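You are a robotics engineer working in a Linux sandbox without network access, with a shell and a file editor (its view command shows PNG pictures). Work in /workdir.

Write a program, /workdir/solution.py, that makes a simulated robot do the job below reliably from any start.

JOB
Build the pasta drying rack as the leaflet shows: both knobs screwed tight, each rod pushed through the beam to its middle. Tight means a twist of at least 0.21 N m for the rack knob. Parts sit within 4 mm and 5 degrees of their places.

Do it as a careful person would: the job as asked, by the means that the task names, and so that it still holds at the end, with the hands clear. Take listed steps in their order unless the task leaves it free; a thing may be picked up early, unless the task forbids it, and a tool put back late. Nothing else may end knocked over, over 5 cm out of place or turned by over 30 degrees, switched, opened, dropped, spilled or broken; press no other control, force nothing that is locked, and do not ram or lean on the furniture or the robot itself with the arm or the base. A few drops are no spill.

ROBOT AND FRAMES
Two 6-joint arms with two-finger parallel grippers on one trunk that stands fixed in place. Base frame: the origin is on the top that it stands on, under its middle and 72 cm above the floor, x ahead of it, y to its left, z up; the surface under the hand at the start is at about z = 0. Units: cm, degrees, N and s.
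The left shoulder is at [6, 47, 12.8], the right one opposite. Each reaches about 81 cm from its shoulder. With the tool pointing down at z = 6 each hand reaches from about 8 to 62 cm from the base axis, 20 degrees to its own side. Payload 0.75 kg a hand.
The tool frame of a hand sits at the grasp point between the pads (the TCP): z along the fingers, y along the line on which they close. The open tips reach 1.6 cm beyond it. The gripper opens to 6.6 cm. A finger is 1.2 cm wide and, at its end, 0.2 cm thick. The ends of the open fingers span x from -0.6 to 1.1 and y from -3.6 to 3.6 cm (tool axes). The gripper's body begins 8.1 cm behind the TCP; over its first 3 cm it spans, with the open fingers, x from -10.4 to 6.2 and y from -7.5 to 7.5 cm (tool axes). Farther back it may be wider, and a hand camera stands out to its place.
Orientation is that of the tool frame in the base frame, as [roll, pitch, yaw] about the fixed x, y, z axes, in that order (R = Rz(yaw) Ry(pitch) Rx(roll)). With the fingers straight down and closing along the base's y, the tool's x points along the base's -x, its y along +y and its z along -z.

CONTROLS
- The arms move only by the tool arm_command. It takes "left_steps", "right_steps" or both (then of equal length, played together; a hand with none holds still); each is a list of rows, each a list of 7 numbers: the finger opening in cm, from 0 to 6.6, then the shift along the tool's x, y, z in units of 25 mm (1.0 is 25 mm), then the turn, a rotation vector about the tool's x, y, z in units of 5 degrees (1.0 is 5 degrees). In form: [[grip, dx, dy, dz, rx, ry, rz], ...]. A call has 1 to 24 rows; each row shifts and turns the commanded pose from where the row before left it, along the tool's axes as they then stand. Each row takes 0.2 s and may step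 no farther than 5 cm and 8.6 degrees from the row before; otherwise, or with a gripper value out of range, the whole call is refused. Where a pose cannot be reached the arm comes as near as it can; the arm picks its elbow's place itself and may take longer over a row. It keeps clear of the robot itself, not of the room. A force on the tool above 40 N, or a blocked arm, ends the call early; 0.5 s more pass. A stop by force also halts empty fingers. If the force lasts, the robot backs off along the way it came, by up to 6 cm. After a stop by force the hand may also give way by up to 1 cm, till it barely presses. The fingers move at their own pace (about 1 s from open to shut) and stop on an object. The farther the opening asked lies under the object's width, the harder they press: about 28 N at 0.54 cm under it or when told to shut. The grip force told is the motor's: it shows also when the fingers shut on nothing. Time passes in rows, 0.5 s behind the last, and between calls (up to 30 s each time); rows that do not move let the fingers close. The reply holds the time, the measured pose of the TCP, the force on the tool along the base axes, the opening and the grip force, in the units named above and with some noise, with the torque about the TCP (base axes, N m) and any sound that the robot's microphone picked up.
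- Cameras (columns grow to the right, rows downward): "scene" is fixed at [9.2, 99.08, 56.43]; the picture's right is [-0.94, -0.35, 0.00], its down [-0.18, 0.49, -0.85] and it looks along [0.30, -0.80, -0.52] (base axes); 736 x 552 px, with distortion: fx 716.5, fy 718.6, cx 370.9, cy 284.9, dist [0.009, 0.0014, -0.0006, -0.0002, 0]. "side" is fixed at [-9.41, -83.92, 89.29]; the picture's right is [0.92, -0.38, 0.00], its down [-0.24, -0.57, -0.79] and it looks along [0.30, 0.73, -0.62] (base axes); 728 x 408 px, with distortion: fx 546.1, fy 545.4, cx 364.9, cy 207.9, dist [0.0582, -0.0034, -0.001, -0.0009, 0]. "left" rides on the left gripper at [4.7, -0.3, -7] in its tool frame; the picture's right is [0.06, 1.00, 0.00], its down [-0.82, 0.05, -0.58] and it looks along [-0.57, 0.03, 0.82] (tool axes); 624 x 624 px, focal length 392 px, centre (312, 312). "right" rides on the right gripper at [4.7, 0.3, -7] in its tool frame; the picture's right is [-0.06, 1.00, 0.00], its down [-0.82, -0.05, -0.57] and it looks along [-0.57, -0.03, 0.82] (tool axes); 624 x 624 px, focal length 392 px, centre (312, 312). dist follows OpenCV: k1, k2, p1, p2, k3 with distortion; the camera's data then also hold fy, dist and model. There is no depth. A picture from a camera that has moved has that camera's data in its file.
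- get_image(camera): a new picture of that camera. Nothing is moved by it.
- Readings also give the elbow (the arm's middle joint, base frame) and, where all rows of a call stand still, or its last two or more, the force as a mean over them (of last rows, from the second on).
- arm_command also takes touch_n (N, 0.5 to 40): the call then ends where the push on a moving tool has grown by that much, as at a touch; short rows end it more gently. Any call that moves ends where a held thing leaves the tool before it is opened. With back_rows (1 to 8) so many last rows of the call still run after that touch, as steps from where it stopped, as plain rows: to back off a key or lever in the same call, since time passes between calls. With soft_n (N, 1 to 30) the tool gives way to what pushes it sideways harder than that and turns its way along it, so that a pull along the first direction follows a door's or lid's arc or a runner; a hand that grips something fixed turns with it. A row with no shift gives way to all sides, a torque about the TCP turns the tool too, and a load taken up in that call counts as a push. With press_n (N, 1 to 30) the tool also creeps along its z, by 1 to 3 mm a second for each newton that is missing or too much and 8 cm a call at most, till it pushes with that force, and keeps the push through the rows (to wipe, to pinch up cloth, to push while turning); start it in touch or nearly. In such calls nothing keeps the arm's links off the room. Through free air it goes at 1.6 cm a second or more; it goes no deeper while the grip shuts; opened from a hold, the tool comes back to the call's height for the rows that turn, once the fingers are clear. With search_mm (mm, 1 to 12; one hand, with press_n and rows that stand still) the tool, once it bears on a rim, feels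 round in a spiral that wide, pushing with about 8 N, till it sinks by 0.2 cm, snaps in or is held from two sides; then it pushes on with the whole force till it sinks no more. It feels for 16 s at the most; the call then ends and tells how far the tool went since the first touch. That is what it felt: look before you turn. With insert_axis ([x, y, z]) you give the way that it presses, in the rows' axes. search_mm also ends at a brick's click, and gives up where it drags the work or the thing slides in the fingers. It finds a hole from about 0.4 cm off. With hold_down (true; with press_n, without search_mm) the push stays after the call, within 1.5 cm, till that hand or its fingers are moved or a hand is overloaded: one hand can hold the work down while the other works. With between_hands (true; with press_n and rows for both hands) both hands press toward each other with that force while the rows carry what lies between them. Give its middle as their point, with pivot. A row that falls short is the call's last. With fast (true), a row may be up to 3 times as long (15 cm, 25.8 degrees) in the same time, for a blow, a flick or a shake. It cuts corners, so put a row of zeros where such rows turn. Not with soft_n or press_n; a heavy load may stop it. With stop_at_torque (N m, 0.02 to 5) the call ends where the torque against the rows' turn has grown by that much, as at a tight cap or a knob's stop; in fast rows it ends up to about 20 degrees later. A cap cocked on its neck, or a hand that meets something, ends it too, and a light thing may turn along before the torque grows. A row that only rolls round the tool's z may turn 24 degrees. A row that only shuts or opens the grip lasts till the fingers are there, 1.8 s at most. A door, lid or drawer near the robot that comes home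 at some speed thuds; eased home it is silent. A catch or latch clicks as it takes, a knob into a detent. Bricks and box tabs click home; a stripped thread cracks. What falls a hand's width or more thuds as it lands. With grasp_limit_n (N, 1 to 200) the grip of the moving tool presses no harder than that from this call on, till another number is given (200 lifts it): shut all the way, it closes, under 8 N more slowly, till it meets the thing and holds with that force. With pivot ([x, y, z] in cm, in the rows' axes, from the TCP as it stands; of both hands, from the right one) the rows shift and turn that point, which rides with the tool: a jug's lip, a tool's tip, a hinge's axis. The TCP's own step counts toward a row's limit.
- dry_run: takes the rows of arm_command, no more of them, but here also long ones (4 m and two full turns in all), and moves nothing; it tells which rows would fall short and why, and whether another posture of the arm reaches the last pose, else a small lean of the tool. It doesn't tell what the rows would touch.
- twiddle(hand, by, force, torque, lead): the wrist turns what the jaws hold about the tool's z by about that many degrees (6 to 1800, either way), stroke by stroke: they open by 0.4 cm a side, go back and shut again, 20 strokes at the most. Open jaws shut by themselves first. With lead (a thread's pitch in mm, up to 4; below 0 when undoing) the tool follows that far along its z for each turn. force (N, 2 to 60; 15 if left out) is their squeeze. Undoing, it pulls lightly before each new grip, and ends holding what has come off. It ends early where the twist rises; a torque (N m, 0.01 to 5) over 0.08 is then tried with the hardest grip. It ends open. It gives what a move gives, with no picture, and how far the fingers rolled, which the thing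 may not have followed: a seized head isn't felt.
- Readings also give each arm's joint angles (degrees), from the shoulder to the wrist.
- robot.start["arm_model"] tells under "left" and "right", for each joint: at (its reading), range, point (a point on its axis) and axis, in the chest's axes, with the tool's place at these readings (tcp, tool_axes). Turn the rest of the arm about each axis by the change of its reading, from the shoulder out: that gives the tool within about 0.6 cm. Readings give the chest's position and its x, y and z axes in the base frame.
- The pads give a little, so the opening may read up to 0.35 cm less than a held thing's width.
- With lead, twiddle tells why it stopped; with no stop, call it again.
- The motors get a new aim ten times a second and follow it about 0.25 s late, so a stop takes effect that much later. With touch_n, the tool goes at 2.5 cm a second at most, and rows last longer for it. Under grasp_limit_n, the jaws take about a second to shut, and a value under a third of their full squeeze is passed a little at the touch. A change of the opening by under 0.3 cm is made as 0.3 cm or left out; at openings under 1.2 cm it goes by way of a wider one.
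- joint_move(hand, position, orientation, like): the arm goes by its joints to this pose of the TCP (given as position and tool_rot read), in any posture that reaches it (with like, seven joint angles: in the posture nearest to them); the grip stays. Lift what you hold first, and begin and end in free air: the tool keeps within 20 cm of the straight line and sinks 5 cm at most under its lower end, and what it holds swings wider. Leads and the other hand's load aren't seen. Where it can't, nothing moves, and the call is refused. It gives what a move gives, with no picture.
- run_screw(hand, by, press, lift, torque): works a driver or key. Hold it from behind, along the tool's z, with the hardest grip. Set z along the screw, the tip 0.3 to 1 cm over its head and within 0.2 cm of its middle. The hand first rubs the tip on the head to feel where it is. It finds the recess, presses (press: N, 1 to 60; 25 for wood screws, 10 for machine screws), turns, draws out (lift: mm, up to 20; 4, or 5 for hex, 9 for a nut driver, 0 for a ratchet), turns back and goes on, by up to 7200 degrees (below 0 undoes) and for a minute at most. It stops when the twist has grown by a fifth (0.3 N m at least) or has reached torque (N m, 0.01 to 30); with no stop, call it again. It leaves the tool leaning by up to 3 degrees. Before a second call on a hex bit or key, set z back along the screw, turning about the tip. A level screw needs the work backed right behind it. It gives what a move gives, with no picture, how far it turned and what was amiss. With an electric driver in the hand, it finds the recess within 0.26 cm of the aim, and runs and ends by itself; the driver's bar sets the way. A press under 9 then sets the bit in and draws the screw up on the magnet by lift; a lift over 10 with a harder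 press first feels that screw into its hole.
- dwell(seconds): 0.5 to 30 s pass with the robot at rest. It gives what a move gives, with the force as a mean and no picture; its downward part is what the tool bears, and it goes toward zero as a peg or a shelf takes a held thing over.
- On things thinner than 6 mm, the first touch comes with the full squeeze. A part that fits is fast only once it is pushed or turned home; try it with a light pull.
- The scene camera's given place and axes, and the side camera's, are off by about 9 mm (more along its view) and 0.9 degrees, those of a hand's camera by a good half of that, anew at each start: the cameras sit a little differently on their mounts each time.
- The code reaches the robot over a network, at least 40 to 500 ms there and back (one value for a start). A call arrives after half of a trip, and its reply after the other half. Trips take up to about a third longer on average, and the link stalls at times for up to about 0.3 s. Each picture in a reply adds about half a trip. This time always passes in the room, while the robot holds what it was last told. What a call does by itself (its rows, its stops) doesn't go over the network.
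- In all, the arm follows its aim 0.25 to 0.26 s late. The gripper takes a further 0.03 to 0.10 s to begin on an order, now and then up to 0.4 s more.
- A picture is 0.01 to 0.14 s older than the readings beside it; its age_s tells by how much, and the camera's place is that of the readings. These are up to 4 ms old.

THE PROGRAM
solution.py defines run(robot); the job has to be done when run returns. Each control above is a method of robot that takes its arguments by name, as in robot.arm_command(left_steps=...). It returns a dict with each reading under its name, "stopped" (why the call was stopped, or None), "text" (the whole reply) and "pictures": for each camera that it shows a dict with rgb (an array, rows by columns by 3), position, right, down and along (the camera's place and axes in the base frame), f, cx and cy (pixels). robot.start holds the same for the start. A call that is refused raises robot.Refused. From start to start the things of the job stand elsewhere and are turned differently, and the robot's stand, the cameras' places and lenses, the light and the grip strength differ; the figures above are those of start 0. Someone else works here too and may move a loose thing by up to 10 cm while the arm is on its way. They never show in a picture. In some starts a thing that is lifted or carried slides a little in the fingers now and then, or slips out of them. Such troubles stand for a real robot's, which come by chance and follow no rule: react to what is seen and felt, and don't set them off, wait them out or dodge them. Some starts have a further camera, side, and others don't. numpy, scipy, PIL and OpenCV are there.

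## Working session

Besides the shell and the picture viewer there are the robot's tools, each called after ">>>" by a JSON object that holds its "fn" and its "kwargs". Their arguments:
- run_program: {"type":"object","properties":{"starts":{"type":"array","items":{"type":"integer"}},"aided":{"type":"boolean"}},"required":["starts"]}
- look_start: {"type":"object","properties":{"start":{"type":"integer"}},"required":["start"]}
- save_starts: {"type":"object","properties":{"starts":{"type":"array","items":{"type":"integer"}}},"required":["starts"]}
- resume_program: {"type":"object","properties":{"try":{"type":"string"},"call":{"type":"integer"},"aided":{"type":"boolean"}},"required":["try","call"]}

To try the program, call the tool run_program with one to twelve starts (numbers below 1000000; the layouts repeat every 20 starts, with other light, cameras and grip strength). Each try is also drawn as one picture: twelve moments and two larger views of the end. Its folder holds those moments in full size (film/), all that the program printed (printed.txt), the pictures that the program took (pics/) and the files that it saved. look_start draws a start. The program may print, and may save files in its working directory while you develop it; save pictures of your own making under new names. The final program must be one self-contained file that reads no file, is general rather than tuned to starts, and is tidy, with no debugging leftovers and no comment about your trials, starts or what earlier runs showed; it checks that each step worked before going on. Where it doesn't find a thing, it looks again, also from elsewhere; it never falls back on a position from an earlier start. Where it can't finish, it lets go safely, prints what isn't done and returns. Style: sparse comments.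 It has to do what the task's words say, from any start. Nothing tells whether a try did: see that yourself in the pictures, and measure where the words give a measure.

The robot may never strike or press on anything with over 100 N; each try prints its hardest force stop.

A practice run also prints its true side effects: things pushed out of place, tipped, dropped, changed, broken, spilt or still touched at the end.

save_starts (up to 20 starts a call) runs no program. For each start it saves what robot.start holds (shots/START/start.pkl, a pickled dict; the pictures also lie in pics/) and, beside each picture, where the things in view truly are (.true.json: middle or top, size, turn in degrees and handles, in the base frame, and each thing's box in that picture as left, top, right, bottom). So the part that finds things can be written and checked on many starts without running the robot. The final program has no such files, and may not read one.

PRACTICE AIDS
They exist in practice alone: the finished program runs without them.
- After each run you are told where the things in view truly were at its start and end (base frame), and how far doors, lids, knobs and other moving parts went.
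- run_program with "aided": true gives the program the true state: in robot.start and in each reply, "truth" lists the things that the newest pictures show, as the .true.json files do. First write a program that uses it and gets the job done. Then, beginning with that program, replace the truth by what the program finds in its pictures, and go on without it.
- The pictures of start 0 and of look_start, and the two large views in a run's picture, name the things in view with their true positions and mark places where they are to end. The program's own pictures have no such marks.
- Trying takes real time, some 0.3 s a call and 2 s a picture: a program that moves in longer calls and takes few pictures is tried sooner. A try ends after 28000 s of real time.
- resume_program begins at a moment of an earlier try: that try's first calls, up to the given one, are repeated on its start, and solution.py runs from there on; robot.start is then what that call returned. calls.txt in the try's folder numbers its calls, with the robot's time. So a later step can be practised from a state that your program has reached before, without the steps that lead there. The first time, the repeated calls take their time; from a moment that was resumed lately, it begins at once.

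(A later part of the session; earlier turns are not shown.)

```bash
cd /workdir; ls -R runs | head -60; cat runs/002_start0/printed.txt | cut -c1-900 | head -60; cat runs/002_start0/calls.txt
```

```text
runs:
002_start0

runs/002_start0:
calls.txt
film
film.png
pics
printed.txt
solution.py

runs/002_start0/film:
00_0s.png
01_0s.png
02_6s.png
03_6s.png
04_6s.png
05_6s.png
06_12s.png
07_12s.png
08_12s.png
09_12s.png
10_16s.png
11_16s.png

runs/002_start0/pics:
000_left.json
000_left.png
000_right.json
000_right.png
000_scene.json
000_scene.png
000_side.json
000_side.png
002_left.json
002_left.png
004_left.json
004_left.png
006_left.json
006_left.png
009_left.json
009_left.png
/workdir/runs/002_start0 ['.link', 'solution.py', 'printed.txt', 'pics'] 3.13.15 (main, Aug  5 2026, 12:25:43) [GCC 15.3.0] True
['Refused', 'start']
dict_keys(['stopped', 'text', 't', 'left_position', 'left_tool_rot', 'left_force', 'left_wrist_torque', 'left_width', 'left_grasp_force', 'left_joint angles', 'left_elbow', 'right_position', 'right_tool_rot', 'right_force', 'right_wrist_torque', 'right_width', 'right_grasp_force', 'right_joint angles', 'right_elbow', 'chest position', 'chest axes', 'truth', 'pictures', 'arm_model'])
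[{'name': 'drying rack base', 'centre': [34.4, 22.9, 1.3], 'size': [32.0, 11.0, 2.6], 'yaw': -83.0, 'tilt': 0, 'foot_top_z': [0.0, 2.6]}, {'name': 'drilled beam', 'centre': [48.3, 23.4, 1.4], 'size': [32.0, 2.8, 2.8], 'yaw': -91.0, 'tilt': 0, 'foot_top_z': [0.0, 2.8]}, {'name': 'rack post', 'centre': [39.4, 53.5, 1.1], 'size': [2.2, 2.2, 25.9], 'yaw': -108.0, 'tilt': 90, 'foot_top_z': [0.0, 2.2]}, {'name': 'rack post', 'centre': [35.2, 44.5, 1.1], 'size': [2.2, 2.2, 25.9], 'yaw': -93.0, 'tilt': 90, 'foot_top_z': [0.0, 2.2]}, {'name': 'drying rod', 'centre': [36.2, -1.1, 1.7], 'size': [1.0, 24.0, 1.0], 'yaw': -94.0, 'tilt': 11, 'foot_top_z': [1.1, 2.3]}, {'name': 'drying rod', 'centre': [35.2, -5.0, 1.7], 'size': [1.0, 24.0, 1.0], 'yaw': -94.0, 'tilt': 11, 'foot_top_z': [1.1, 2.3]}, {'name': 'drying rod', 'centre': [35.4, -9.1, 1.7], 'size': [1.0, 24.0, 1.0], 'yaw': -94.0, 'tilt': 11, 'fo
{'stopped': None, 't': 1.5, 'left_position': [32.11, 39.45, 34.53], 'left_tool_rot': [179.8, -0.6, -179.9], 'left_force': [-1.2, 0.6, -1.7], 'left_mean force': [-1.5, 0.06, -1.92], 'left_wrist_torque': [-0.01, -0.07, 0.02], 'left_width': 3.01, 'left_grasp_force': 0.1, 'left_joint angles': [16.2, -12.1, 0.0, 80.4, 0.0, 112.4, 16.2], 'left_elbow': [5.51, 47.08, 43.4], 'right_position': [28.92, 0.43, 21.8], 'right_tool_rot': [-179.5, -0.3, -179.7], 'right_force': [-2.7, -6.6, -3.5], 'right_mean force': [-2.59, -5.48, -2.74], 'right_wrist_torque': [0.17, -0.08, 0.0], 'right_width': 3.01, 'right_grasp_force': 0.0, 'right_joint angles': [64.2, 44.4, 0.0, 22.7, 0.1, 113.5, 63.9], 'right_elbow': [17.0, -24.3, 30.1], "left joints allow a turn about the tool's z of": [190.0, -150.0], "right joints allow a turn about the tool's z of": [110.0, -230.0], 'chest position': [-0.0, -0.01, 12.8], 'chest a
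TEXT t: 1.5
left_position: [32.11, 39.45, 34.53]
left_tool_rot: [179.8, -0.6, -179.9]
left_force: [-1.2, 0.6, -1.7]
left_mean force: [-1.5, 0.06, -1.92]
left_wrist_torque: [-0.01, -0.07, 0.02]
left_width: 3.01
left_grasp_force: 0.1
left_joint angles: [16.2, -12.1, 0.0, 80.4, 0.0, 112.4, 16.2]
left_elbow: [5.51, 47.08, 43.4]
right_position: [28.92, 0.43, 21.8]
right_tool_rot: [-179.5, -0.3, -179.7]
right_force: [-2.7, -6.6, -3.5]
right_mean force: [-2.59, -5.48, -2.74]
right_wrist_torque: [0.17, -0.08, 0.0]
right_width: 3.01
right_grasp_force: 0.0
right_joint angles: [64.2, 44.4, 0.0, 22.7, 0.1, 113.5, 63.9]
right_elbow: [17.0, -24.3, 30.1]
left joints allow a turn about the tool's z of: [190.0, -150.0]
right joints allow a turn about the tool's z of: [110.0, -230.0]
chest position: [-0.0, -0.01, 12.8]
chest axes: [[1.0, 0.0, 0.0], [0.0, 1.0, 0.0], [0.0, 0.0, 1.0]]
{'stopped': None, 'taken': ''} ['left']
TEXT taken
{'stopped': None, 't': 3.1, 'left_position': [32.11, 39.45, 34.54], 'left_tool_rot': [179.8, -0.6, -179.9], 'left_force': [0.2, 0.1, -0.4], 'left_mean force': [-0.98, 0.13, -1.34], 'left_wrist_torque': [-0.01, -0.06, -0.02], 'left_width': 2.2, 'left_grasp_force': 0.0, 'left_joint angles': [16.1, -12.1, 0.0, 80.4, 0.0, 112.4, 16.2], 'left_elbow': [5.51, 47.08, 43.4], 'right_position': [28.99, 0.42, 21.31], 'right_tool_rot': [-179.0, -0.3, -179.8], 'right_force': [2.3, 4.4, 1.6], 'right_mean force': [1.09, 2.14, 1.05], 'right_wrist_torque': [-0.16, 0.05, -0.03], 'right_width': 2.2, 'right_grasp_force': 0.0, 'right_joint angles': [64.2, 44.4, 0.0, 23.7, -0.1, 113.0, 63.9], 'right_elbow': [17.0, -24.3, 30.1], "left joints allow a turn about the tool's z of": [190.0, -150.0], "right joints allow a turn about the tool's z of": [110.0, -230.0], 'chest position': [-0.0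, -0.01, 12.8], 'chest axes
TEXT t: 3.1
left_position: [32.11, 39.45, 34.54]
left_tool_rot: [179.8, -0.6, -179.9]
left_force: [0.2, 0.1, -0.4]
left_mean force: [-0.98, 0.13, -1.34]
left_wrist_torque: [-0.01, -0.06, -0.02]
left_width: 2.2
left_grasp_force: 0.0
left_joint angles: [16.1, -12.1, 0.0, 80.4, 0.0, 112.4, 16.2]
left_elbow: [5.51, 47.08, 43.4]
right_position: [28.99, 0.42, 21.31]
right_tool_rot: [-179.0, -0.3, -179.8]
right_force: [2.3, 4.4, 1.6]
right_mean force: [1.09, 2.14, 1.05]
right_wrist_torque: [-0.16, 0.05, -0.03]
right_width: 2.2
right_grasp_force: 0.0
right_joint angles: [64.2, 44.4, 0.0, 23.7, -0.1, 113.0, 63.9]
right_elbow: [17.0, -24.3, 30.1]
left joints allow a turn about the tool's z of: [190.0, -150.0]
right joints allow a turn about the tool's z of: [110.0, -230.0]
chest position: [-0.0, -0.01, 12.8]
chest axes: [[1.0, 0.0, 0.0], [0.0, 1.0, 0.0], [0.0, 0.0, 1.0]]
{'stopped': None, 'taken': ''} ['left']
TEXT taken
{'stopped': None, 't': 4.7, 'left_position': [32.1, 39.45, 34.54], 'left_tool_rot': [179.8, -0.6, -179.9], 'left_force': [0.8, -0.4, 1.2], 'left_mean force': [0.47, 0.0, 0.59], 'left_wrist_torque': [0.05, 0.01, 0.01], 'left_width': 1.01, 'left_grasp_force': 0.0, 'left_joint angles': [16.1, -12.1, 0.0, 80.4, 0.0, 112.4, 16.2], 'left_elbow': [5.51, 47.08, 43.4], 'right_position': [28.95, 0.34, 21.81], 'right_tool_rot': [-179.3, -0.2, -179.8], 'right_force': [-2.8, -6.2, -2.8], 'right_mean force': [-1.52, -3.7, -1.79], 'right_wrist_torque': [0.13, -0.02, -0.04], 'right_width': 1.01, 'right_grasp_force': 0.1, 'right_joint angles': [64.2, 44.4, 0.0, 22.6, -0.1, 113.7, 63.9], 'right_elbow': [17.0, -24.3, 30.1], "left joints allow a turn about the tool's z of": [190.0, -150.0], "right joints allow a turn about the tool's z of": [110.0, -230.0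], 'chest position': [-0.0, -0.01, 12.8], 'chest axes
TEXT t: 4.7
left_position: [32.1, 39.45, 34.54]
left_tool_rot: [179.8, -0.6, -179.9]
1 1.5 s arm_command
2 1.7 s get_image
3 3.1 s arm_command
4 3.2 s get_image
5 4.7 s arm_command
6 4.8 s get_image
7 6.2 s arm_command
8 6.5 s get_image
9 7.5 s arm_command
10 8.4 s arm_command
11 9.3 s arm_command
12 10.2 s arm_command
13 11.1 s arm_command
14 11.9 s arm_command
15 12.8 s arm_command
16 13.7 s arm_command
17 13.9 s dry_run
18 15.6 s dwell
```

```bash
cd /workdir; python3 -c "
import cv2,numpy as np
ims=[cv2.imread(f'runs/002_start0/pics/{n}_left.png') for n in ['002','004','006','009']]
cv2.imwrite('pics/a.png',np.vstack([np.hstack(ims[:2]),np.hstack(ims[2:])]))
"
```

```text
(no output)
```

View /workdir/pics/a.png

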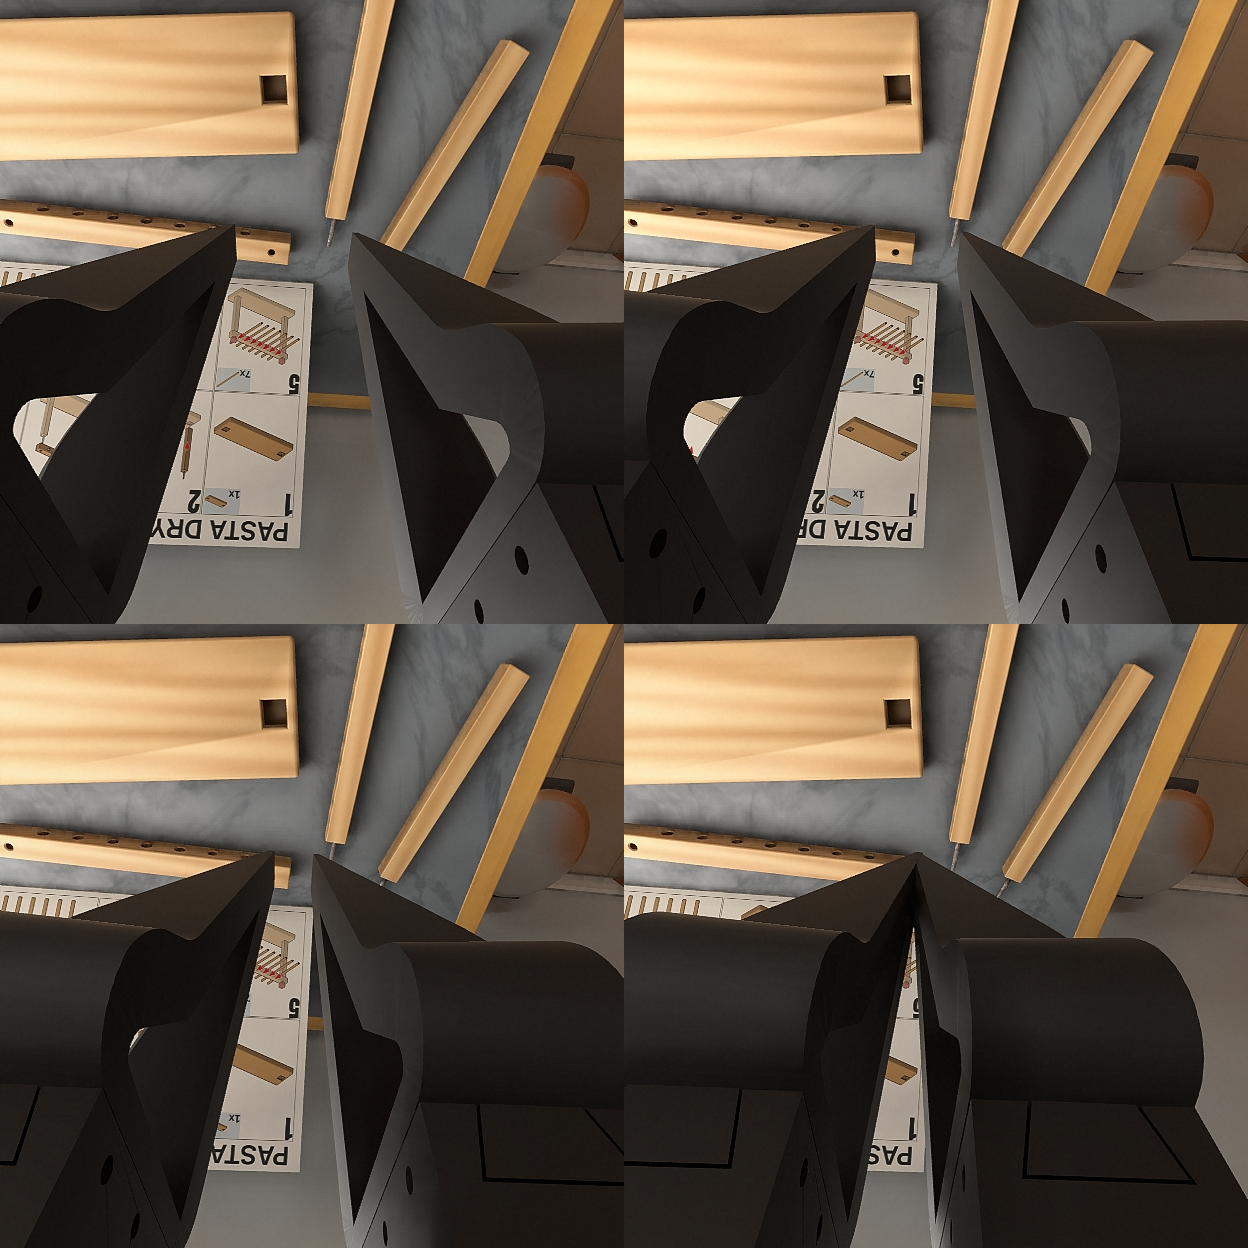

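```bash
cd /workdir; python3 -c "
import pickle
for s in range(20):
    d=pickle.load(open(f'shots/{s}/start.pkl','rb'))
    print(s,[ (c,p['f'],p['cx'],p['cy'],p['rgb'].shape[:2],'dist' in p) for c,p in d['pictures'].items() if c in('left','right')], d['pictures']['scene']['rgb'].shape[:2])
" | head -8
mkdir -p dev; cat > dev/kit.py <<'EOF'
import numpy as np, pickle, cv2
from scipy.spatial.transform import Rotation as Rot
def rpy(a): return Rot.from_euler('xyz', a, degrees=True).as_matrix()
def rv(v): return Rot.from_rotvec(np.asarray(v,float), degrees=True).as_matrix()
def unrv(R): return Rot.from_matrix(R).as_rotvec(degrees=True)
def T(R=np.eye(3), p=(0,0,0)):
    M=np.eye(4); M[:3,:3]=R; M[:3,3]=p; return M
inv=np.linalg.inv
DOWN=np.diag([-1.,1,-1])
def pose(r,h): return T(rpy(r[h+'_tool_rot']), r[h+'_position'])
def campose(p): 
    R=np.column_stack([p['right'],p['down'],p['along']]); u,_,v=np.linalg.svd(R)
    return T(u@v,p['position'])
class Arm:
    def __init__(s,robot,h):
        s.robot=robot; s.h=h; s.r=robot.start; s.cmd=pose(s.r,h); s.grip=min(6.6,s.r[h+'_width'])
    def now(s): return pose(s.r,s.h)
    def rows(s,A,B,step=4.0,ang=7.0,n=None):
        w=unrv(A[:3,:3].T@B[:3,:3]); d=B[:3,3]-A[:3,3]
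        n=n or max(1,int(np.ceil(max(np.linalg.norm(d)/step,np.linalg.norm(w)/ang))))
        out=[]; R=A[:3,:3]
        for i in range(n):
            out.append([s.grip,*(R.T@d/n/2.5),*(w/n/5)]); R=R@rv(w/n)
        return [[float(x) for x in r] for r in out]
    def go(s,B,still=0,step=4.0,ang=7.0,n=None,**kw):
        rows=s.rows(s.cmd,B,step,ang,n)+[[s.grip,0,0,0,0,0,0]]*still
        for i in range(0,len(rows),24):
            s.r=s.robot.arm_command(**{s.h+'_steps':rows[i:i+24]},**kw)
            if s.r['stopped']: print('STOP',s.r['stopped']); s.cmd=s.now(); return s.r
        s.cmd=B.copy(); return s.r
    def jaw(s,w,**kw):
        s.grip=w; s.r=s.robot.arm_command(**{s.h+'_steps':[[w,0,0,0,0,0,0]]},**kw); return s.r
    def look(s,cam=None): return s.robot.get_image(camera=cam or s.h)
    def err(s):
        N=s.now(); return np.round(N[:3,3]-s.cmd[:3,3],2), np.round(unrv(N[:3,:3]@s.cmd[:3,:3].T),1)
EOF
cat > solution.py <<'EOF'
import sys; sys.path.insert(0,'/workdir/dev')
from kit import *
def run(robot):
    L=Arm(robot,'left'); log=[]
    def shot(p,R):
        r=L.go(T(R,p),still=2)
        im=L.look(); log.append((r,im,L.cmd))
        print(len(log)-1,np.round(p,1),L.err(),r['left_joint angles'],r['left_force'], [k for k in r if 'short' in k])
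    def aim(target,dist,yaw,pitch,roll=0):
        R=rv([0,0,yaw])@rv([0,pitch,0])@rv([roll,0,0])@DOWN
        d=R@np.array([-np.sin(np.radians(15)),0,np.cos(np.radians(15))])
        c=np.array(target)-d*dist
        shot(c-R@np.array([4.7,-0.3,-7]),R)
    B=[34.4,22.9,2.6]
    for yaw,pitch,roll,dist in [(0,0,0,34),(0,0,0,28),(0,15,0,32),(0,-15,0,32),(0,-30,0,32),(20,0,0,32),(-20,0,0,32),(-45,0,0,36),(0,0,-20,32),(0,0,15,30),(0,0,0,34),(-90,0,0,38),(-90,-20,0,38),(-135,0,0,36),(-180,0,0,32),(-180,20,0,32),(-90,0,0,38),(0,0,0,34)]:
        aim(B,dist,yaw,pitch,roll)
    aim([32.7,36.8,2.6],14,0,0)
    aim([32.7,36.8,2.6],14,0,15)
    aim([48.1,37.4,2.8],14,0,0)
    aim([47,30,1.4],15,0,-30)
    aim([46,45,1.1],14,0,0)
    aim([25,44,1.1],14,0,0)
    aim([17.8,19.3,1.2],14,0,0)
    aim([17.8,19.3,1.2],16,-30,-25)
    pickle.dump(log,open('log.pkl','wb'))
EOF
```

```text
0 [('right', 392.0, 312.0, 312.0, (624, 624), False), ('left', 392.0, 312.0, 312.0, (624, 624), False)] (552, 736)
1 [('right', 392.0, 312.0, 312.0, (624, 624), False), ('left', 392.0, 312.0, 312.0, (624, 624), False)] (552, 736)
2 [('right', 392.0, 312.0, 312.0, (624, 624), False), ('left', 392.0, 312.0, 312.0, (624, 624), False)] (552, 736)
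3 [('right', 392.0, 312.0, 312.0, (624, 624), False), ('left', 392.0, 312.0, 312.0, (624, 624), False)] (552, 736)
4 [('right', 392.0, 312.0, 312.0, (624, 624), False), ('left', 392.0, 312.0, 312.0, (624, 624), False)] (552, 736)
5 [('right', 392.0, 312.0, 312.0, (624, 624), False), ('left', 392.0, 312.0, 312.0, (624, 624), False)] (552, 736)
6 [('right', 392.0, 312.0, 312.0, (624, 624), False), ('left', 392.0, 312.0, 312.0, (624, 624), False)] (552, 736)
7 [('right', 392.0, 312.0, 312.0, (624, 624), False), ('left', 392.0, 312.0, 312.0, (624, 624), False)] (552, 736)
```

>>> {"fn": "run_program", "kwargs": {"starts": [0], "aided": true}}

```text
start 0: the program ran to its end; ended at 67 s after 52 calls; force stops 0; side effects: none; picture: runs/003_start0/film.png
truly, at the start (base frame, cm): drying rack base middle [34.4, 22.9, 1.3], turned -83.0 degrees; drilled beam middle [48.3, 23.4, 1.4], turned -91.0 degrees; rack post middle [39.4, 53.5, 1.1], turned -108.0 degrees; rack post middle [35.2, 44.5, 1.1], turned -93.0 degrees; drying rod middle [36.2, -1.1, 1.7], turned -94.0 degrees; drying rod middle [35.2, -5.0, 1.7], turned -94.0 degrees; drying rod middle [35.4, -9.1, 1.7], turned -94.0 degrees; drying rod middle [35.5, -13.1, 1.7], turned -94.0 degrees; drying rod middle [34.5, -17.0, 1.7], turned -94.0 degrees; drying rod middle [34.4, -21.0, 1.7], turned -94.0 degrees; drying rod middle [33.5, -25.0, 1.7], turned -94.0 degrees; rack knob middle [17.8, 19.3, 1.2], turned 52.0 degrees; rack knob middle [14.2, 33.3, 1.2], turned 30.0 degrees; rod rest middle [35.0, -13.1, 1.0], turned -94.0 degrees; press barrel middle [32.0, -34.5, 4.8], turned -90.0 degrees; bronze pasta die middle [23.5, -34.0, 0.8], turned 0.0 degrees
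truly, at the end (base frame, cm): drying rack base middle [34.4, 22.9, 1.3], turned -83.0 degrees; drilled beam middle [48.3, 23.4, 1.4], turned -91.0 degrees; rack post middle [39.4, 53.5, 1.1], turned -108.0 degrees; rack post middle [35.2, 44.5, 1.1], turned -93.0 degrees; drying rod middle [36.2, -1.1, 1.7], turned -94.0 degrees; drying rod middle [35.2, -5.0, 1.7], turned -94.0 degrees; drying rod middle [35.4, -9.1, 1.7], turned -94.0 degrees; drying rod middle [35.5, -13.1, 1.7], turned -94.0 degrees; drying rod middle [34.5, -17.0, 1.7], turned -94.0 degrees; drying rod middle [34.4, -21.0, 1.7], turned -94.0 degrees; drying rod middle [33.5, -25.0, 1.7], turned -94.0 degrees; rack knob middle [17.8, 19.3, 1.2], turned 52.0 degrees; rack knob middle [14.2, 33.3, 1.2], turned 30.0 degrees; rod rest middle [35.0, -13.1, 1.0], turned -94.0 degrees; press barrel middle [32.0, -34.5, 4.8], turned -90.0 degrees; bronze pasta die middle [23.5, -34.0, 0.8], turned 0.0 degrees
25. ] (array([ 0.16,  0.09, -0.18]), array([ 0.5,  0.2, -0.3])) [19.4, -17.6, 0.0, 106.8, 18.6, 84.7, 18.4] [3.9, -1.3, 1.6] []
9 [31.3 17.5 23.9] (array([0.52, 0.86, 0.2 ]), array([ 0.5, -0.4,  1.2])) [52.7, 13.5, 0.0, 71.1, -9.7, 107.5, 52.0] [-2.7, 10.0, -0.3] []
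10 [30.3 23.2 28.4] (array([ 0.09, -0.21, -0.25]), array([ 0.8,  0.2, -0.1])) [44.8, -2.0, 0.0, 82.1, -0.4, 100.6, 44.6] [3.5, -3.5, 2.6] []
11 [34.7 28.  32.3] (array([-0.17, -0.04,  0.  ]), array([0.3, 0.1, 0.2])) [33.8, -0.1, 0.0, 71.7, -0.2, 108.7, -56.2] [-4.2, 1.2, -3.5] []
12 [34.7 37.9 28.8] (array([ 0.15, -0.06, -0.37]), array([0.3, 0.5, 0.1])) [4.8, -12.5, 0.0, 95.2, 19.7, 95.7, -82.8] [2.6, -0.3, 1.9] []
13 [37.9 26.  30.4] (array([ 0.02, -0.02,  0.05]), array([0.3, 0.1, 0.3])) [33.5, 7.0, 0.0, 66.4, -0.2, 106.9, -101.2] [-3.8, 2.5, -3.8] []
14 [38.  22.6 26.5] (array([0.01, 0.12, 0.25]), array([ 0. , -0.6,  0.2])) [37.4, 8.8, 0.0, 71.3, -0.4, 99.5, -142.5] [0.6, -0.8, 1.8] []
15 [29.6 22.6 26.3] (array([ 0.21, -0.17, -0.33]), array([0.8, 0.5, 0.1])) [55.4, -10.8, 0.0, 98.1, -16.7, 82.3, -123.9] [1.9, -3.7, 1.4] []
16 [34.7 28.  32.3] (array([-0.18,  0.16, -0.03]), array([ 0.2,  0. , -0. ])) [33.5, -0.4, 0.0, 72.1, -0.2, 108.4, -56.7] [-4.0, 1.4, -4.0] []
17 [30.3 23.2 28.4] (array([ 0.21, -0.07, -0.32]), array([0.8, 0.3, 0.2])) [44.4, -2.0, 0.0, 82.2, -0.3, 100.6, 44.5] [3.1, -3.0, 2.0] []
18 [33.8 37.1  9.1] (array([ 0.09, -0.12,  0.26]), array([-0.2, -0.5, -0. ])) [19.8, -5.9, 0.0, 123.5, 0.0, 61.9, 19.8] [-0.3, -1.0, 2.6] []
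19 [35.4 37.1  8.6] (array([-0.1 ,  0.02, -0.03]), array([0.2, 0. , 0. ])) [16.1, 6.6, 0.0, 111.3, 4.1, 76.6, 14.7] [-3.6, 0.9, -0.7] []
20 [49.2 37.7  9.3] (array([-0.25, -0.08,  0.12]), array([ 0. ,  0.5, -0.1])) [12.3, 19.7, 0.0, 89.0, 0.1, 71.8, 12.1] [-4.3, 0.4, -0.9] []
21 [44.  30.3  8.3] (array([ 0.13,  0.1 , -0.58]), array([0.5, 0.7, 0.3])) [30.7, 4.5, 0.0, 120.2, -28.3, 33.1, 51.6] [3.6, -3.0, -1.2] []
22 [47.1 45.3  7.6] (array([-0.26,  0.06,  0.04]), array([-0.2, -0.1,  0.1])) [2.2, 15.2, 0.0, 99.6, 0.3, 65.2, 2.1] [-5.2, -0.6, 0.1] []
23 [26.1 44.3  7.6] (array([0.33, 0.13, 0.07]), array([-0.3, -0.3,  0.1])) [6.9, -21.3, 0.0, 141.9, 0.3, 59.1, 6.9] [4.3, 0.2, -0.3] []
24 [18.9 19.6  7.7] (array([0.13, 0.41, 0.07]), array([ 0.3, -0.4,  0.1])) [64.6, -3.3, 0.0, 124.1, -0.6, 59.4, 64.9] [-2.4, 3.3, -0.3] []
25 [15.3 21.1  9.1] (array([ 0.17,  0.1 , -0.23]), array([ 0.7, -0.5,  0.2])) [84.8, -17.4, 0.0, 140.2, -29.1, 46.7, 73.1] [0.0, -2.8, -0.7] []
```

```bash
cd /workdir; python3 -c "
import cv2,numpy as np,pickle
log=pickle.load(open('runs/003_start0/log.pkl','rb'))
ims=[l[1]['pictures']['left']['rgb'][:,:,::-1] for l in log]
cv2.imwrite('pics/a.png',np.vstack([np.hstack([ims[i] for i in r]) for r in [(18,20,21),(22,24,25)]]))
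print(log[0][1].keys())
"
```

```text
dict_keys(['stopped', 'text', 'taken', 'truth', 'pictures'])
```

View /workdir/pics/a.png

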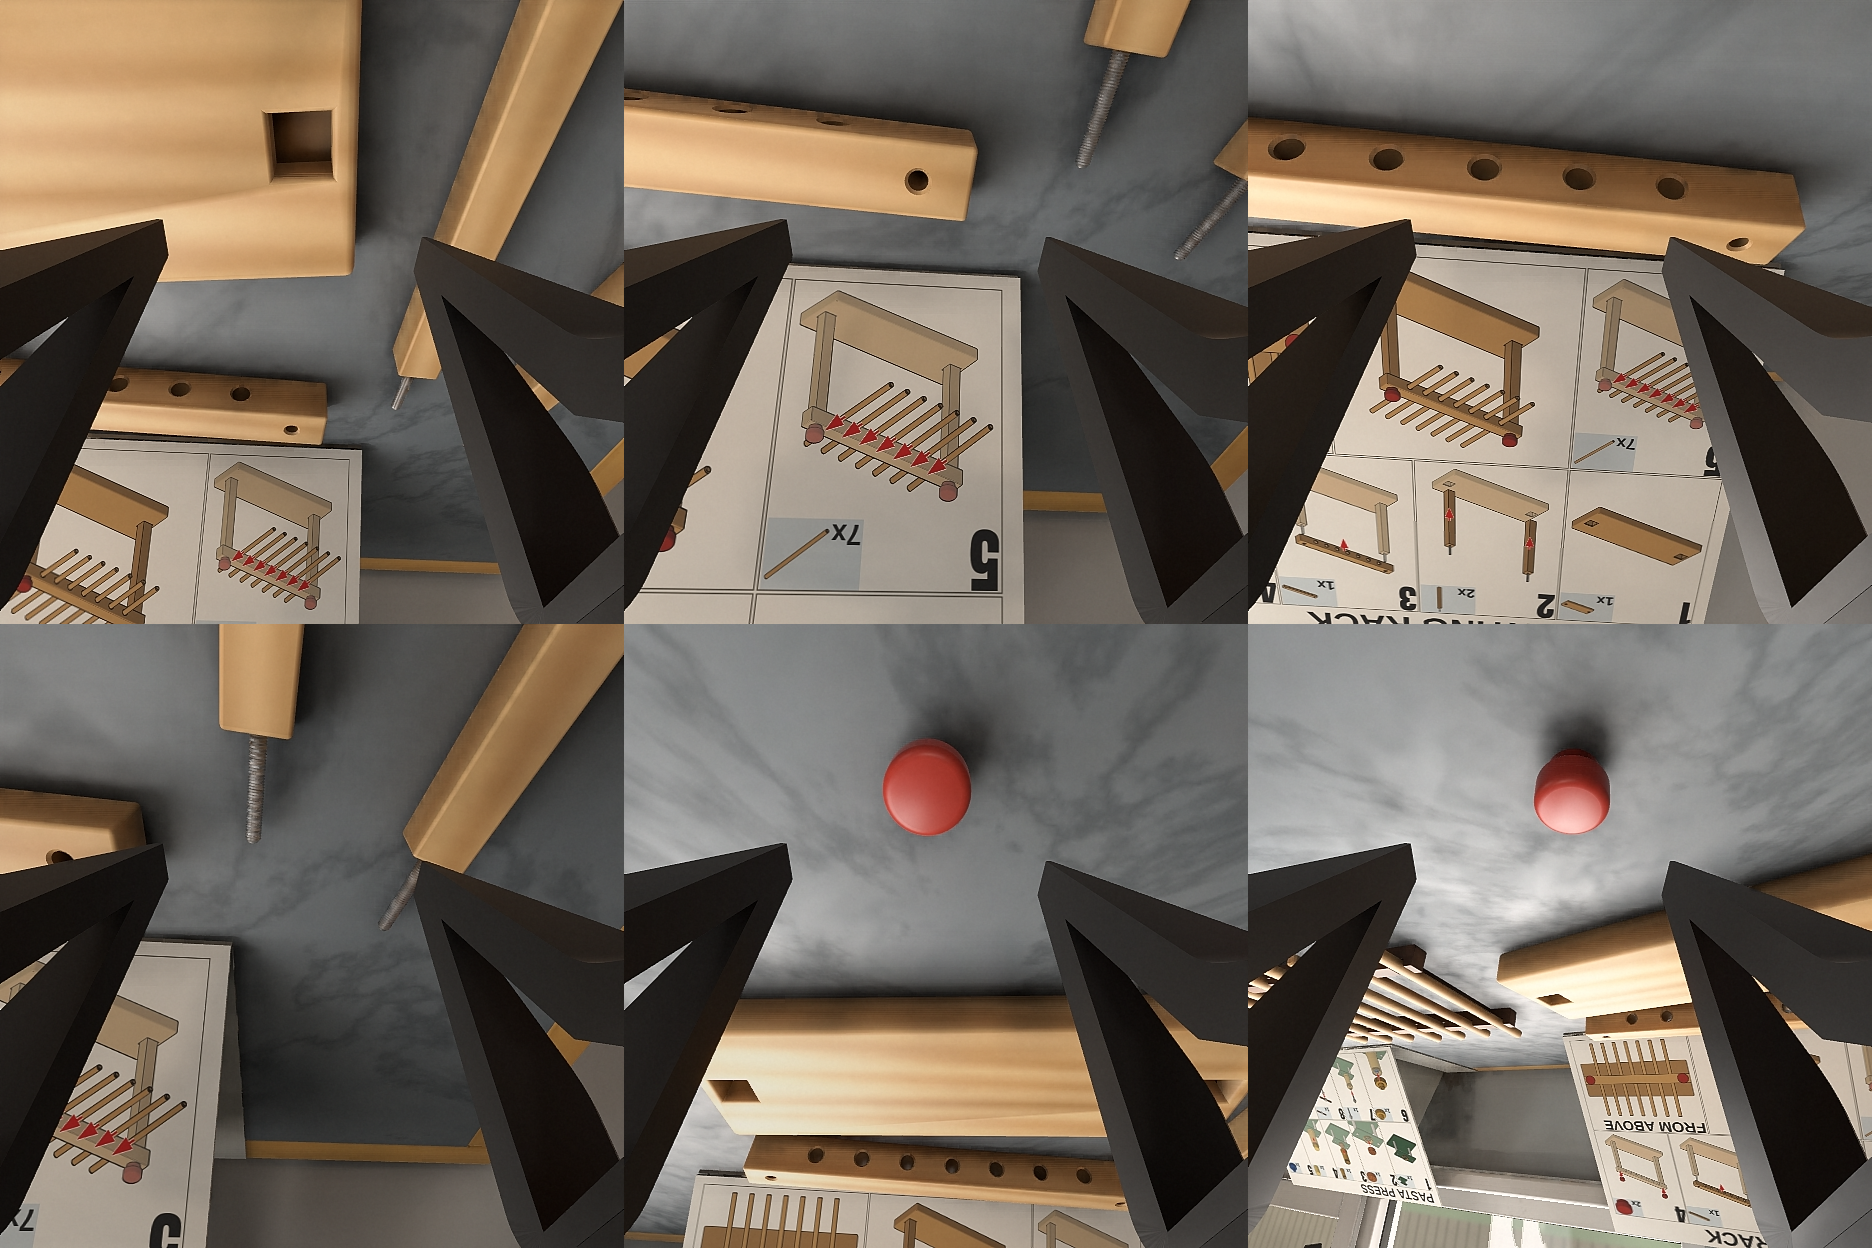

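```bash
cd /workdir; python3 -c "
import cv2,numpy as np,pickle
log=pickle.load(open('runs/003_start0/log.pkl','rb'))
ims=[l[1]['pictures']['left']['rgb'][:,:,::-1] for l in log]
def z(i,x,y,s=60): return cv2.resize(ims[i][y-s:y+s,x-s:x+s],(480,480),interpolation=cv2.INTER_NEAREST)
a=np.hstack([z(18,312,145),z(20,310,175),z(21,240,165)])
f=a.astype(float); rb=np.clip((f[...,2]-f[...,0])*2+30,0,255).astype('uint8')
cv2.imwrite('pics/a.png',np.vstack([a,cv2.cvtColor(rb,cv2.COLOR_GRAY2BGR)]))
"
cat > dev/ba.py <<'EOF'
import sys; sys.path.insert(0,'/workdir/dev')
from kit import *
from scipy.optimize import least_squares
from scipy.sparse import lil_matrix
def ba(pics, mask):
    sift=cv2.SIFT_create(contrastThreshold=0.015)
    F=[sift.detectAndCompute(cv2.cvtColor(p['rgb'],cv2.COLOR_RGB2GRAY),mask) for p in pics]
    C0=[campose(p) for p in pics]; K=np.array([[392,0,311.5],[0,392,311.5],[0,0,1.]])
    par={}
    def find(a):
        while par.setdefault(a,a)!=a: a=par[a]
        return a
    bf=cv2.BFMatcher()
    for i in range(len(pics)):
        for j in range(i):
            m=[a for a,b in bf.knnMatch(F[i][1],F[j][1],k=2) if a.distance<0.7*b.distance]
            if len(m)<15: continue
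            p=np.array([F[i][0][a.queryIdx].pt for a in m]); q=np.array([F[j][0][a.trainIdx].pt for a in m])
            E,inl=cv2.findEssentialMat(p,q,K,cv2.RANSAC,0.999,0.7)
            if inl is None or inl.sum()<15: continue
            for a,k in zip(m,inl.ravel()):
                if k: par[find((i,a.queryIdx))]=find((j,a.trainIdx))
    tr={}
    for a in list(par): tr.setdefault(find(a),[]).append(a)
    X=[];obs=[]
    for t in tr.values():
        if len(t)<3 or len({a for a,_ in t})<len(t): continue
        A=np.zeros((3,3));b=np.zeros(3)
        for i,k in t:
            d=C0[i][:3,:3]@np.linalg.solve(K,[*F[i][0][k].pt,1]); d/=np.linalg.norm(d)
            M=np.eye(3)-np.outer(d,d); A+=M;b+=M@C0[i][:3,3]
        if np.linalg.eigvalsh(A)[0]<0.01: continue
        x=np.linalg.solve(A,b)
        if not -8<x[2]<30: continue
        for i,k in t: obs.append((i,len(X),*(np.array(F[i][0][k].pt)-0.25)))
        X.append(x)
    X=np.array(X);obs=np.array(obs);n=len(pics)
    C=[c.copy() for c in C0]
    ci=obs[:,0].astype(int);pi=obs[:,1].astype(int);uv=obs[:,2:]
    for it in range(30):
        R=np.array([c[:3,:3] for c in C])[ci];t=np.array([c[:3,3] for c in C])[ci]
        P=np.einsum('nji,nj->ni',R,X[pi]-t); u=392*P[:,:2]/P[:,2:]+311.5; e=uv-u
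        sc=max(0.5,20*0.7**it); w=1/(1+(e**2).sum(1)/sc**2)/0.3**2
        Jp=np.zeros((len(P),2,3));Jp[:,0,0]=Jp[:,1,1]=392/P[:,2];Jp[:,:,2]=-392*P[:,:2]/P[:,2:]**2
        S=np.zeros((len(P),3,3));S[:,0,1]=-P[:,2];S[:,0,2]=P[:,1];S[:,1,0]=P[:,2];S[:,1,2]=-P[:,0];S[:,2,0]=-P[:,1];S[:,2,1]=P[:,0]
        Jc=np.concatenate([-Jp,Jp@S],2);Jx=Jp@R.transpose(0,2,1)
        U=np.zeros((n,6,6));V=np.tile(np.eye(3)*1e-3,(len(X),1,1));W=np.zeros((n,len(X),6,3));gc=np.zeros((n,6));gx=np.zeros((len(X),3))
        np.add.at(U,ci,w[:,None,None]*Jc.transpose(0,2,1)@Jc);np.add.at(V,pi,w[:,None,None]*Jx.transpose(0,2,1)@Jx)
        np.add.at(W,(ci,pi),w[:,None,None]*Jc.transpose(0,2,1)@Jx)
        np.add.at(gc,ci,w[:,None]*np.einsum('nij,ni->nj',Jc,e));np.add.at(gx,pi,w[:,None]*np.einsum('nij,ni->nj',Jx,e))
        H=np.zeros((6*n,6*n));pw=np.array([1,1,1,100,100,100.])
        for i in range(n):
            D=inv(C[i])@C0[i]; H[6*i:6*i+6,6*i:6*i+6]=U[i]+np.diag(pw); gc[i]+=pw*np.r_[D[:3,3],np.radians(unrv(D[:3,:3]))]
        Vi=inv(V);Wm=W.transpose(0,2,1,3).reshape(6*n,-1,3);Y=np.einsum('apk,pkl->apl',Wm,Vi)
        dc=np.linalg.solve(H-Y.reshape(6*n,-1)@Wm.reshape(6*n,-1).T,gc.ravel()-np.einsum('apl,pl->a',Y,gx))
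        X+=np.einsum('pkl,pl->pk',Vi,gx-np.einsum('apk,a->pk',Wm,dc))
        for i in range(n): C[i]=C[i]@T(rv(np.degrees(dc[6*i+3:6*i+6])),dc[6*i:6*i+3])
    print('points',len(X),'median err',np.median(np.linalg.norm(e,axis=1)),np.bincount(ci))
    return C,X
if __name__=='__main__':
    log=pickle.load(open(sys.argv[1],'rb'))
    pics=[l[1]['pictures']['left'] for l in log]
    mx=np.max([cv2.cvtColor(p['rgb'],cv2.COLOR_RGB2GRAY) for p in pics],0)
    mask=np.zeros((624,624),np.uint8);cv2.fillPoly(mask,[np.array([(0,0),(624,0),(624,280),(420,220),(400,270),(500,624),(20,624),(180,260),(170,205),(0,255)])],255)
    C,X=ba(pics,mask); pickle.dump((C,X),open('dev/ba.pkl','wb'))
    low=X[(X[:,2]<1.5)&(X[:,0]<50)]
    print(np.percentile(X[:,2],[5,25,50,75]))
EOF
python3 dev/ba.py runs/003_start0/log.pkl
```

```text
points 835 median err 0.16523035452296692 [372 221 173 260 133 198 199 184 274 281 372 232 200 101  85 113 214 369
  38   2  39  84  19   2   0  34]
[-1.6132084  -0.96046939  5.98429209 14.96847505]
```

View /workdir/pics/a.png

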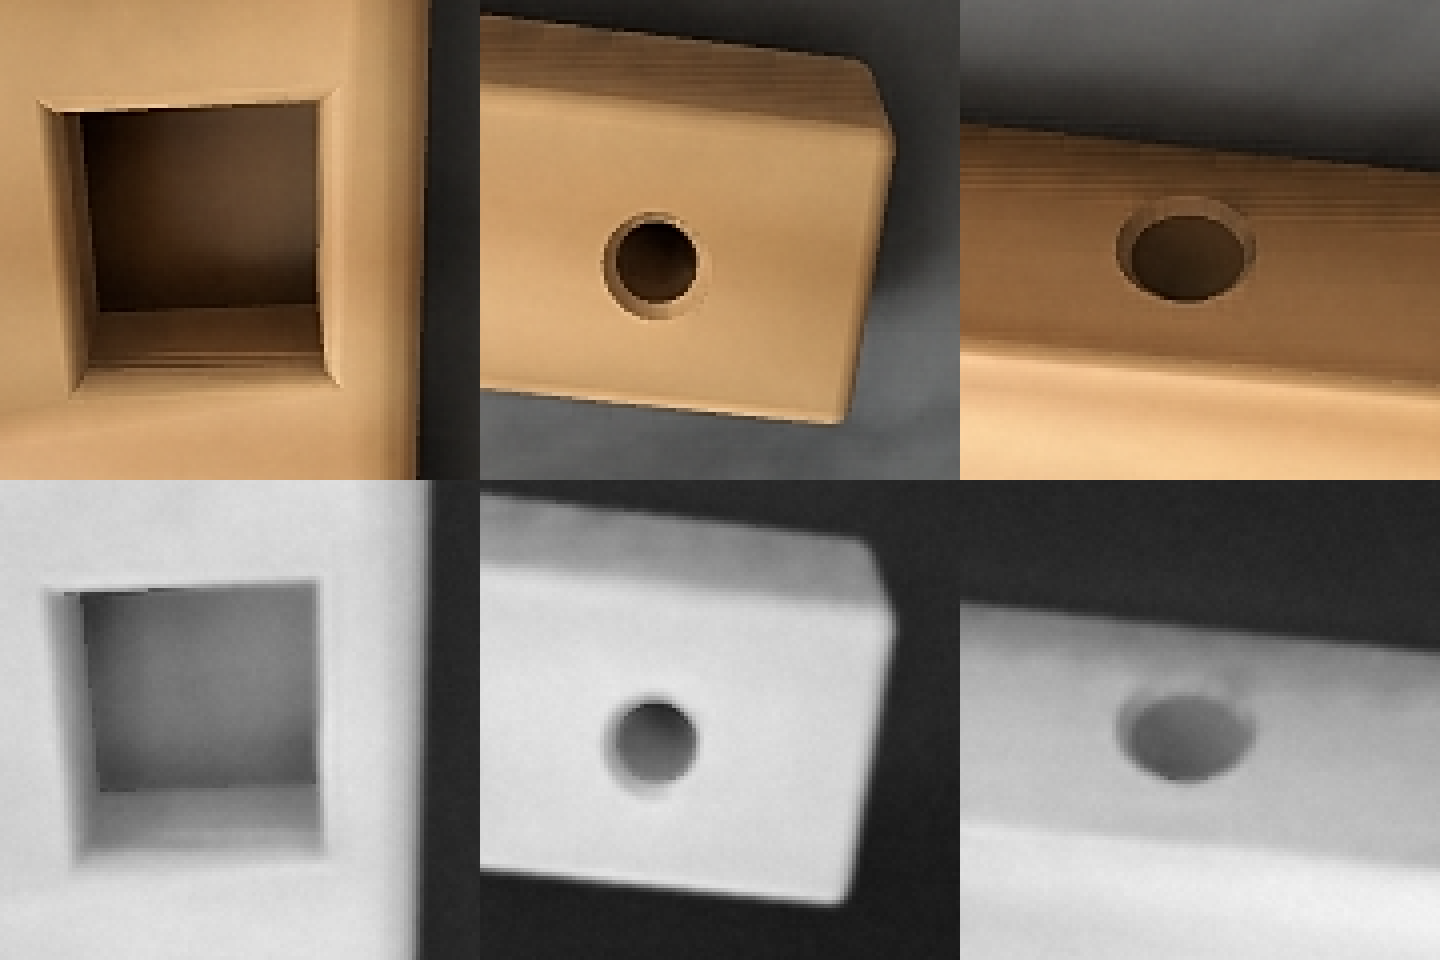

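```bash
cd /workdir; cat > dev/t1.py <<'EOF'
import cv2,numpy as np
ims=[]
for s,c in [(4,'left'),(19,'left'),(12,'left'),(13,'left'),(5,'left'),(6,'right'),(9,'right'),(15,'right'),(17,'right'),(2,'right'),(14,'right'),(4,'right')]:
    im=cv2.imread(f'shots/{s}/pics/000_{c}.png').astype(np.float32)
    f=cv2.GaussianBlur(im,(0,0),0.8)
    ch=(f[...,2]-f[...,0])/(f[...,2]+f[...,0]+20)
    v=cv2.applyColorMap(np.clip((ch+0.1)/0.6*255,0,255).astype('uint8'),cv2.COLORMAP_TURBO)
    cv2.putText(v,f'{s}',(5,30),0,1,(255,255,255),2)
    ims.append(cv2.resize(v,(416,416)))
bar=cv2.applyColorMap(np.tile(np.linspace(0,255,1664).astype('uint8'),(24,1)),cv2.COLORMAP_TURBO)
for k in range(6): cv2.putText(bar,f'{k/10-0.1:.1f}',(int(k/6*1664),18),0,0.6,(255,255,255),2)
cv2.imwrite('pics/a.png',np.vstack([np.hstack(ims[i*4:i*4+4]) for i in range(3)]+[bar]))
EOF
python3 dev/t1.py
```

```text
(no output)
```

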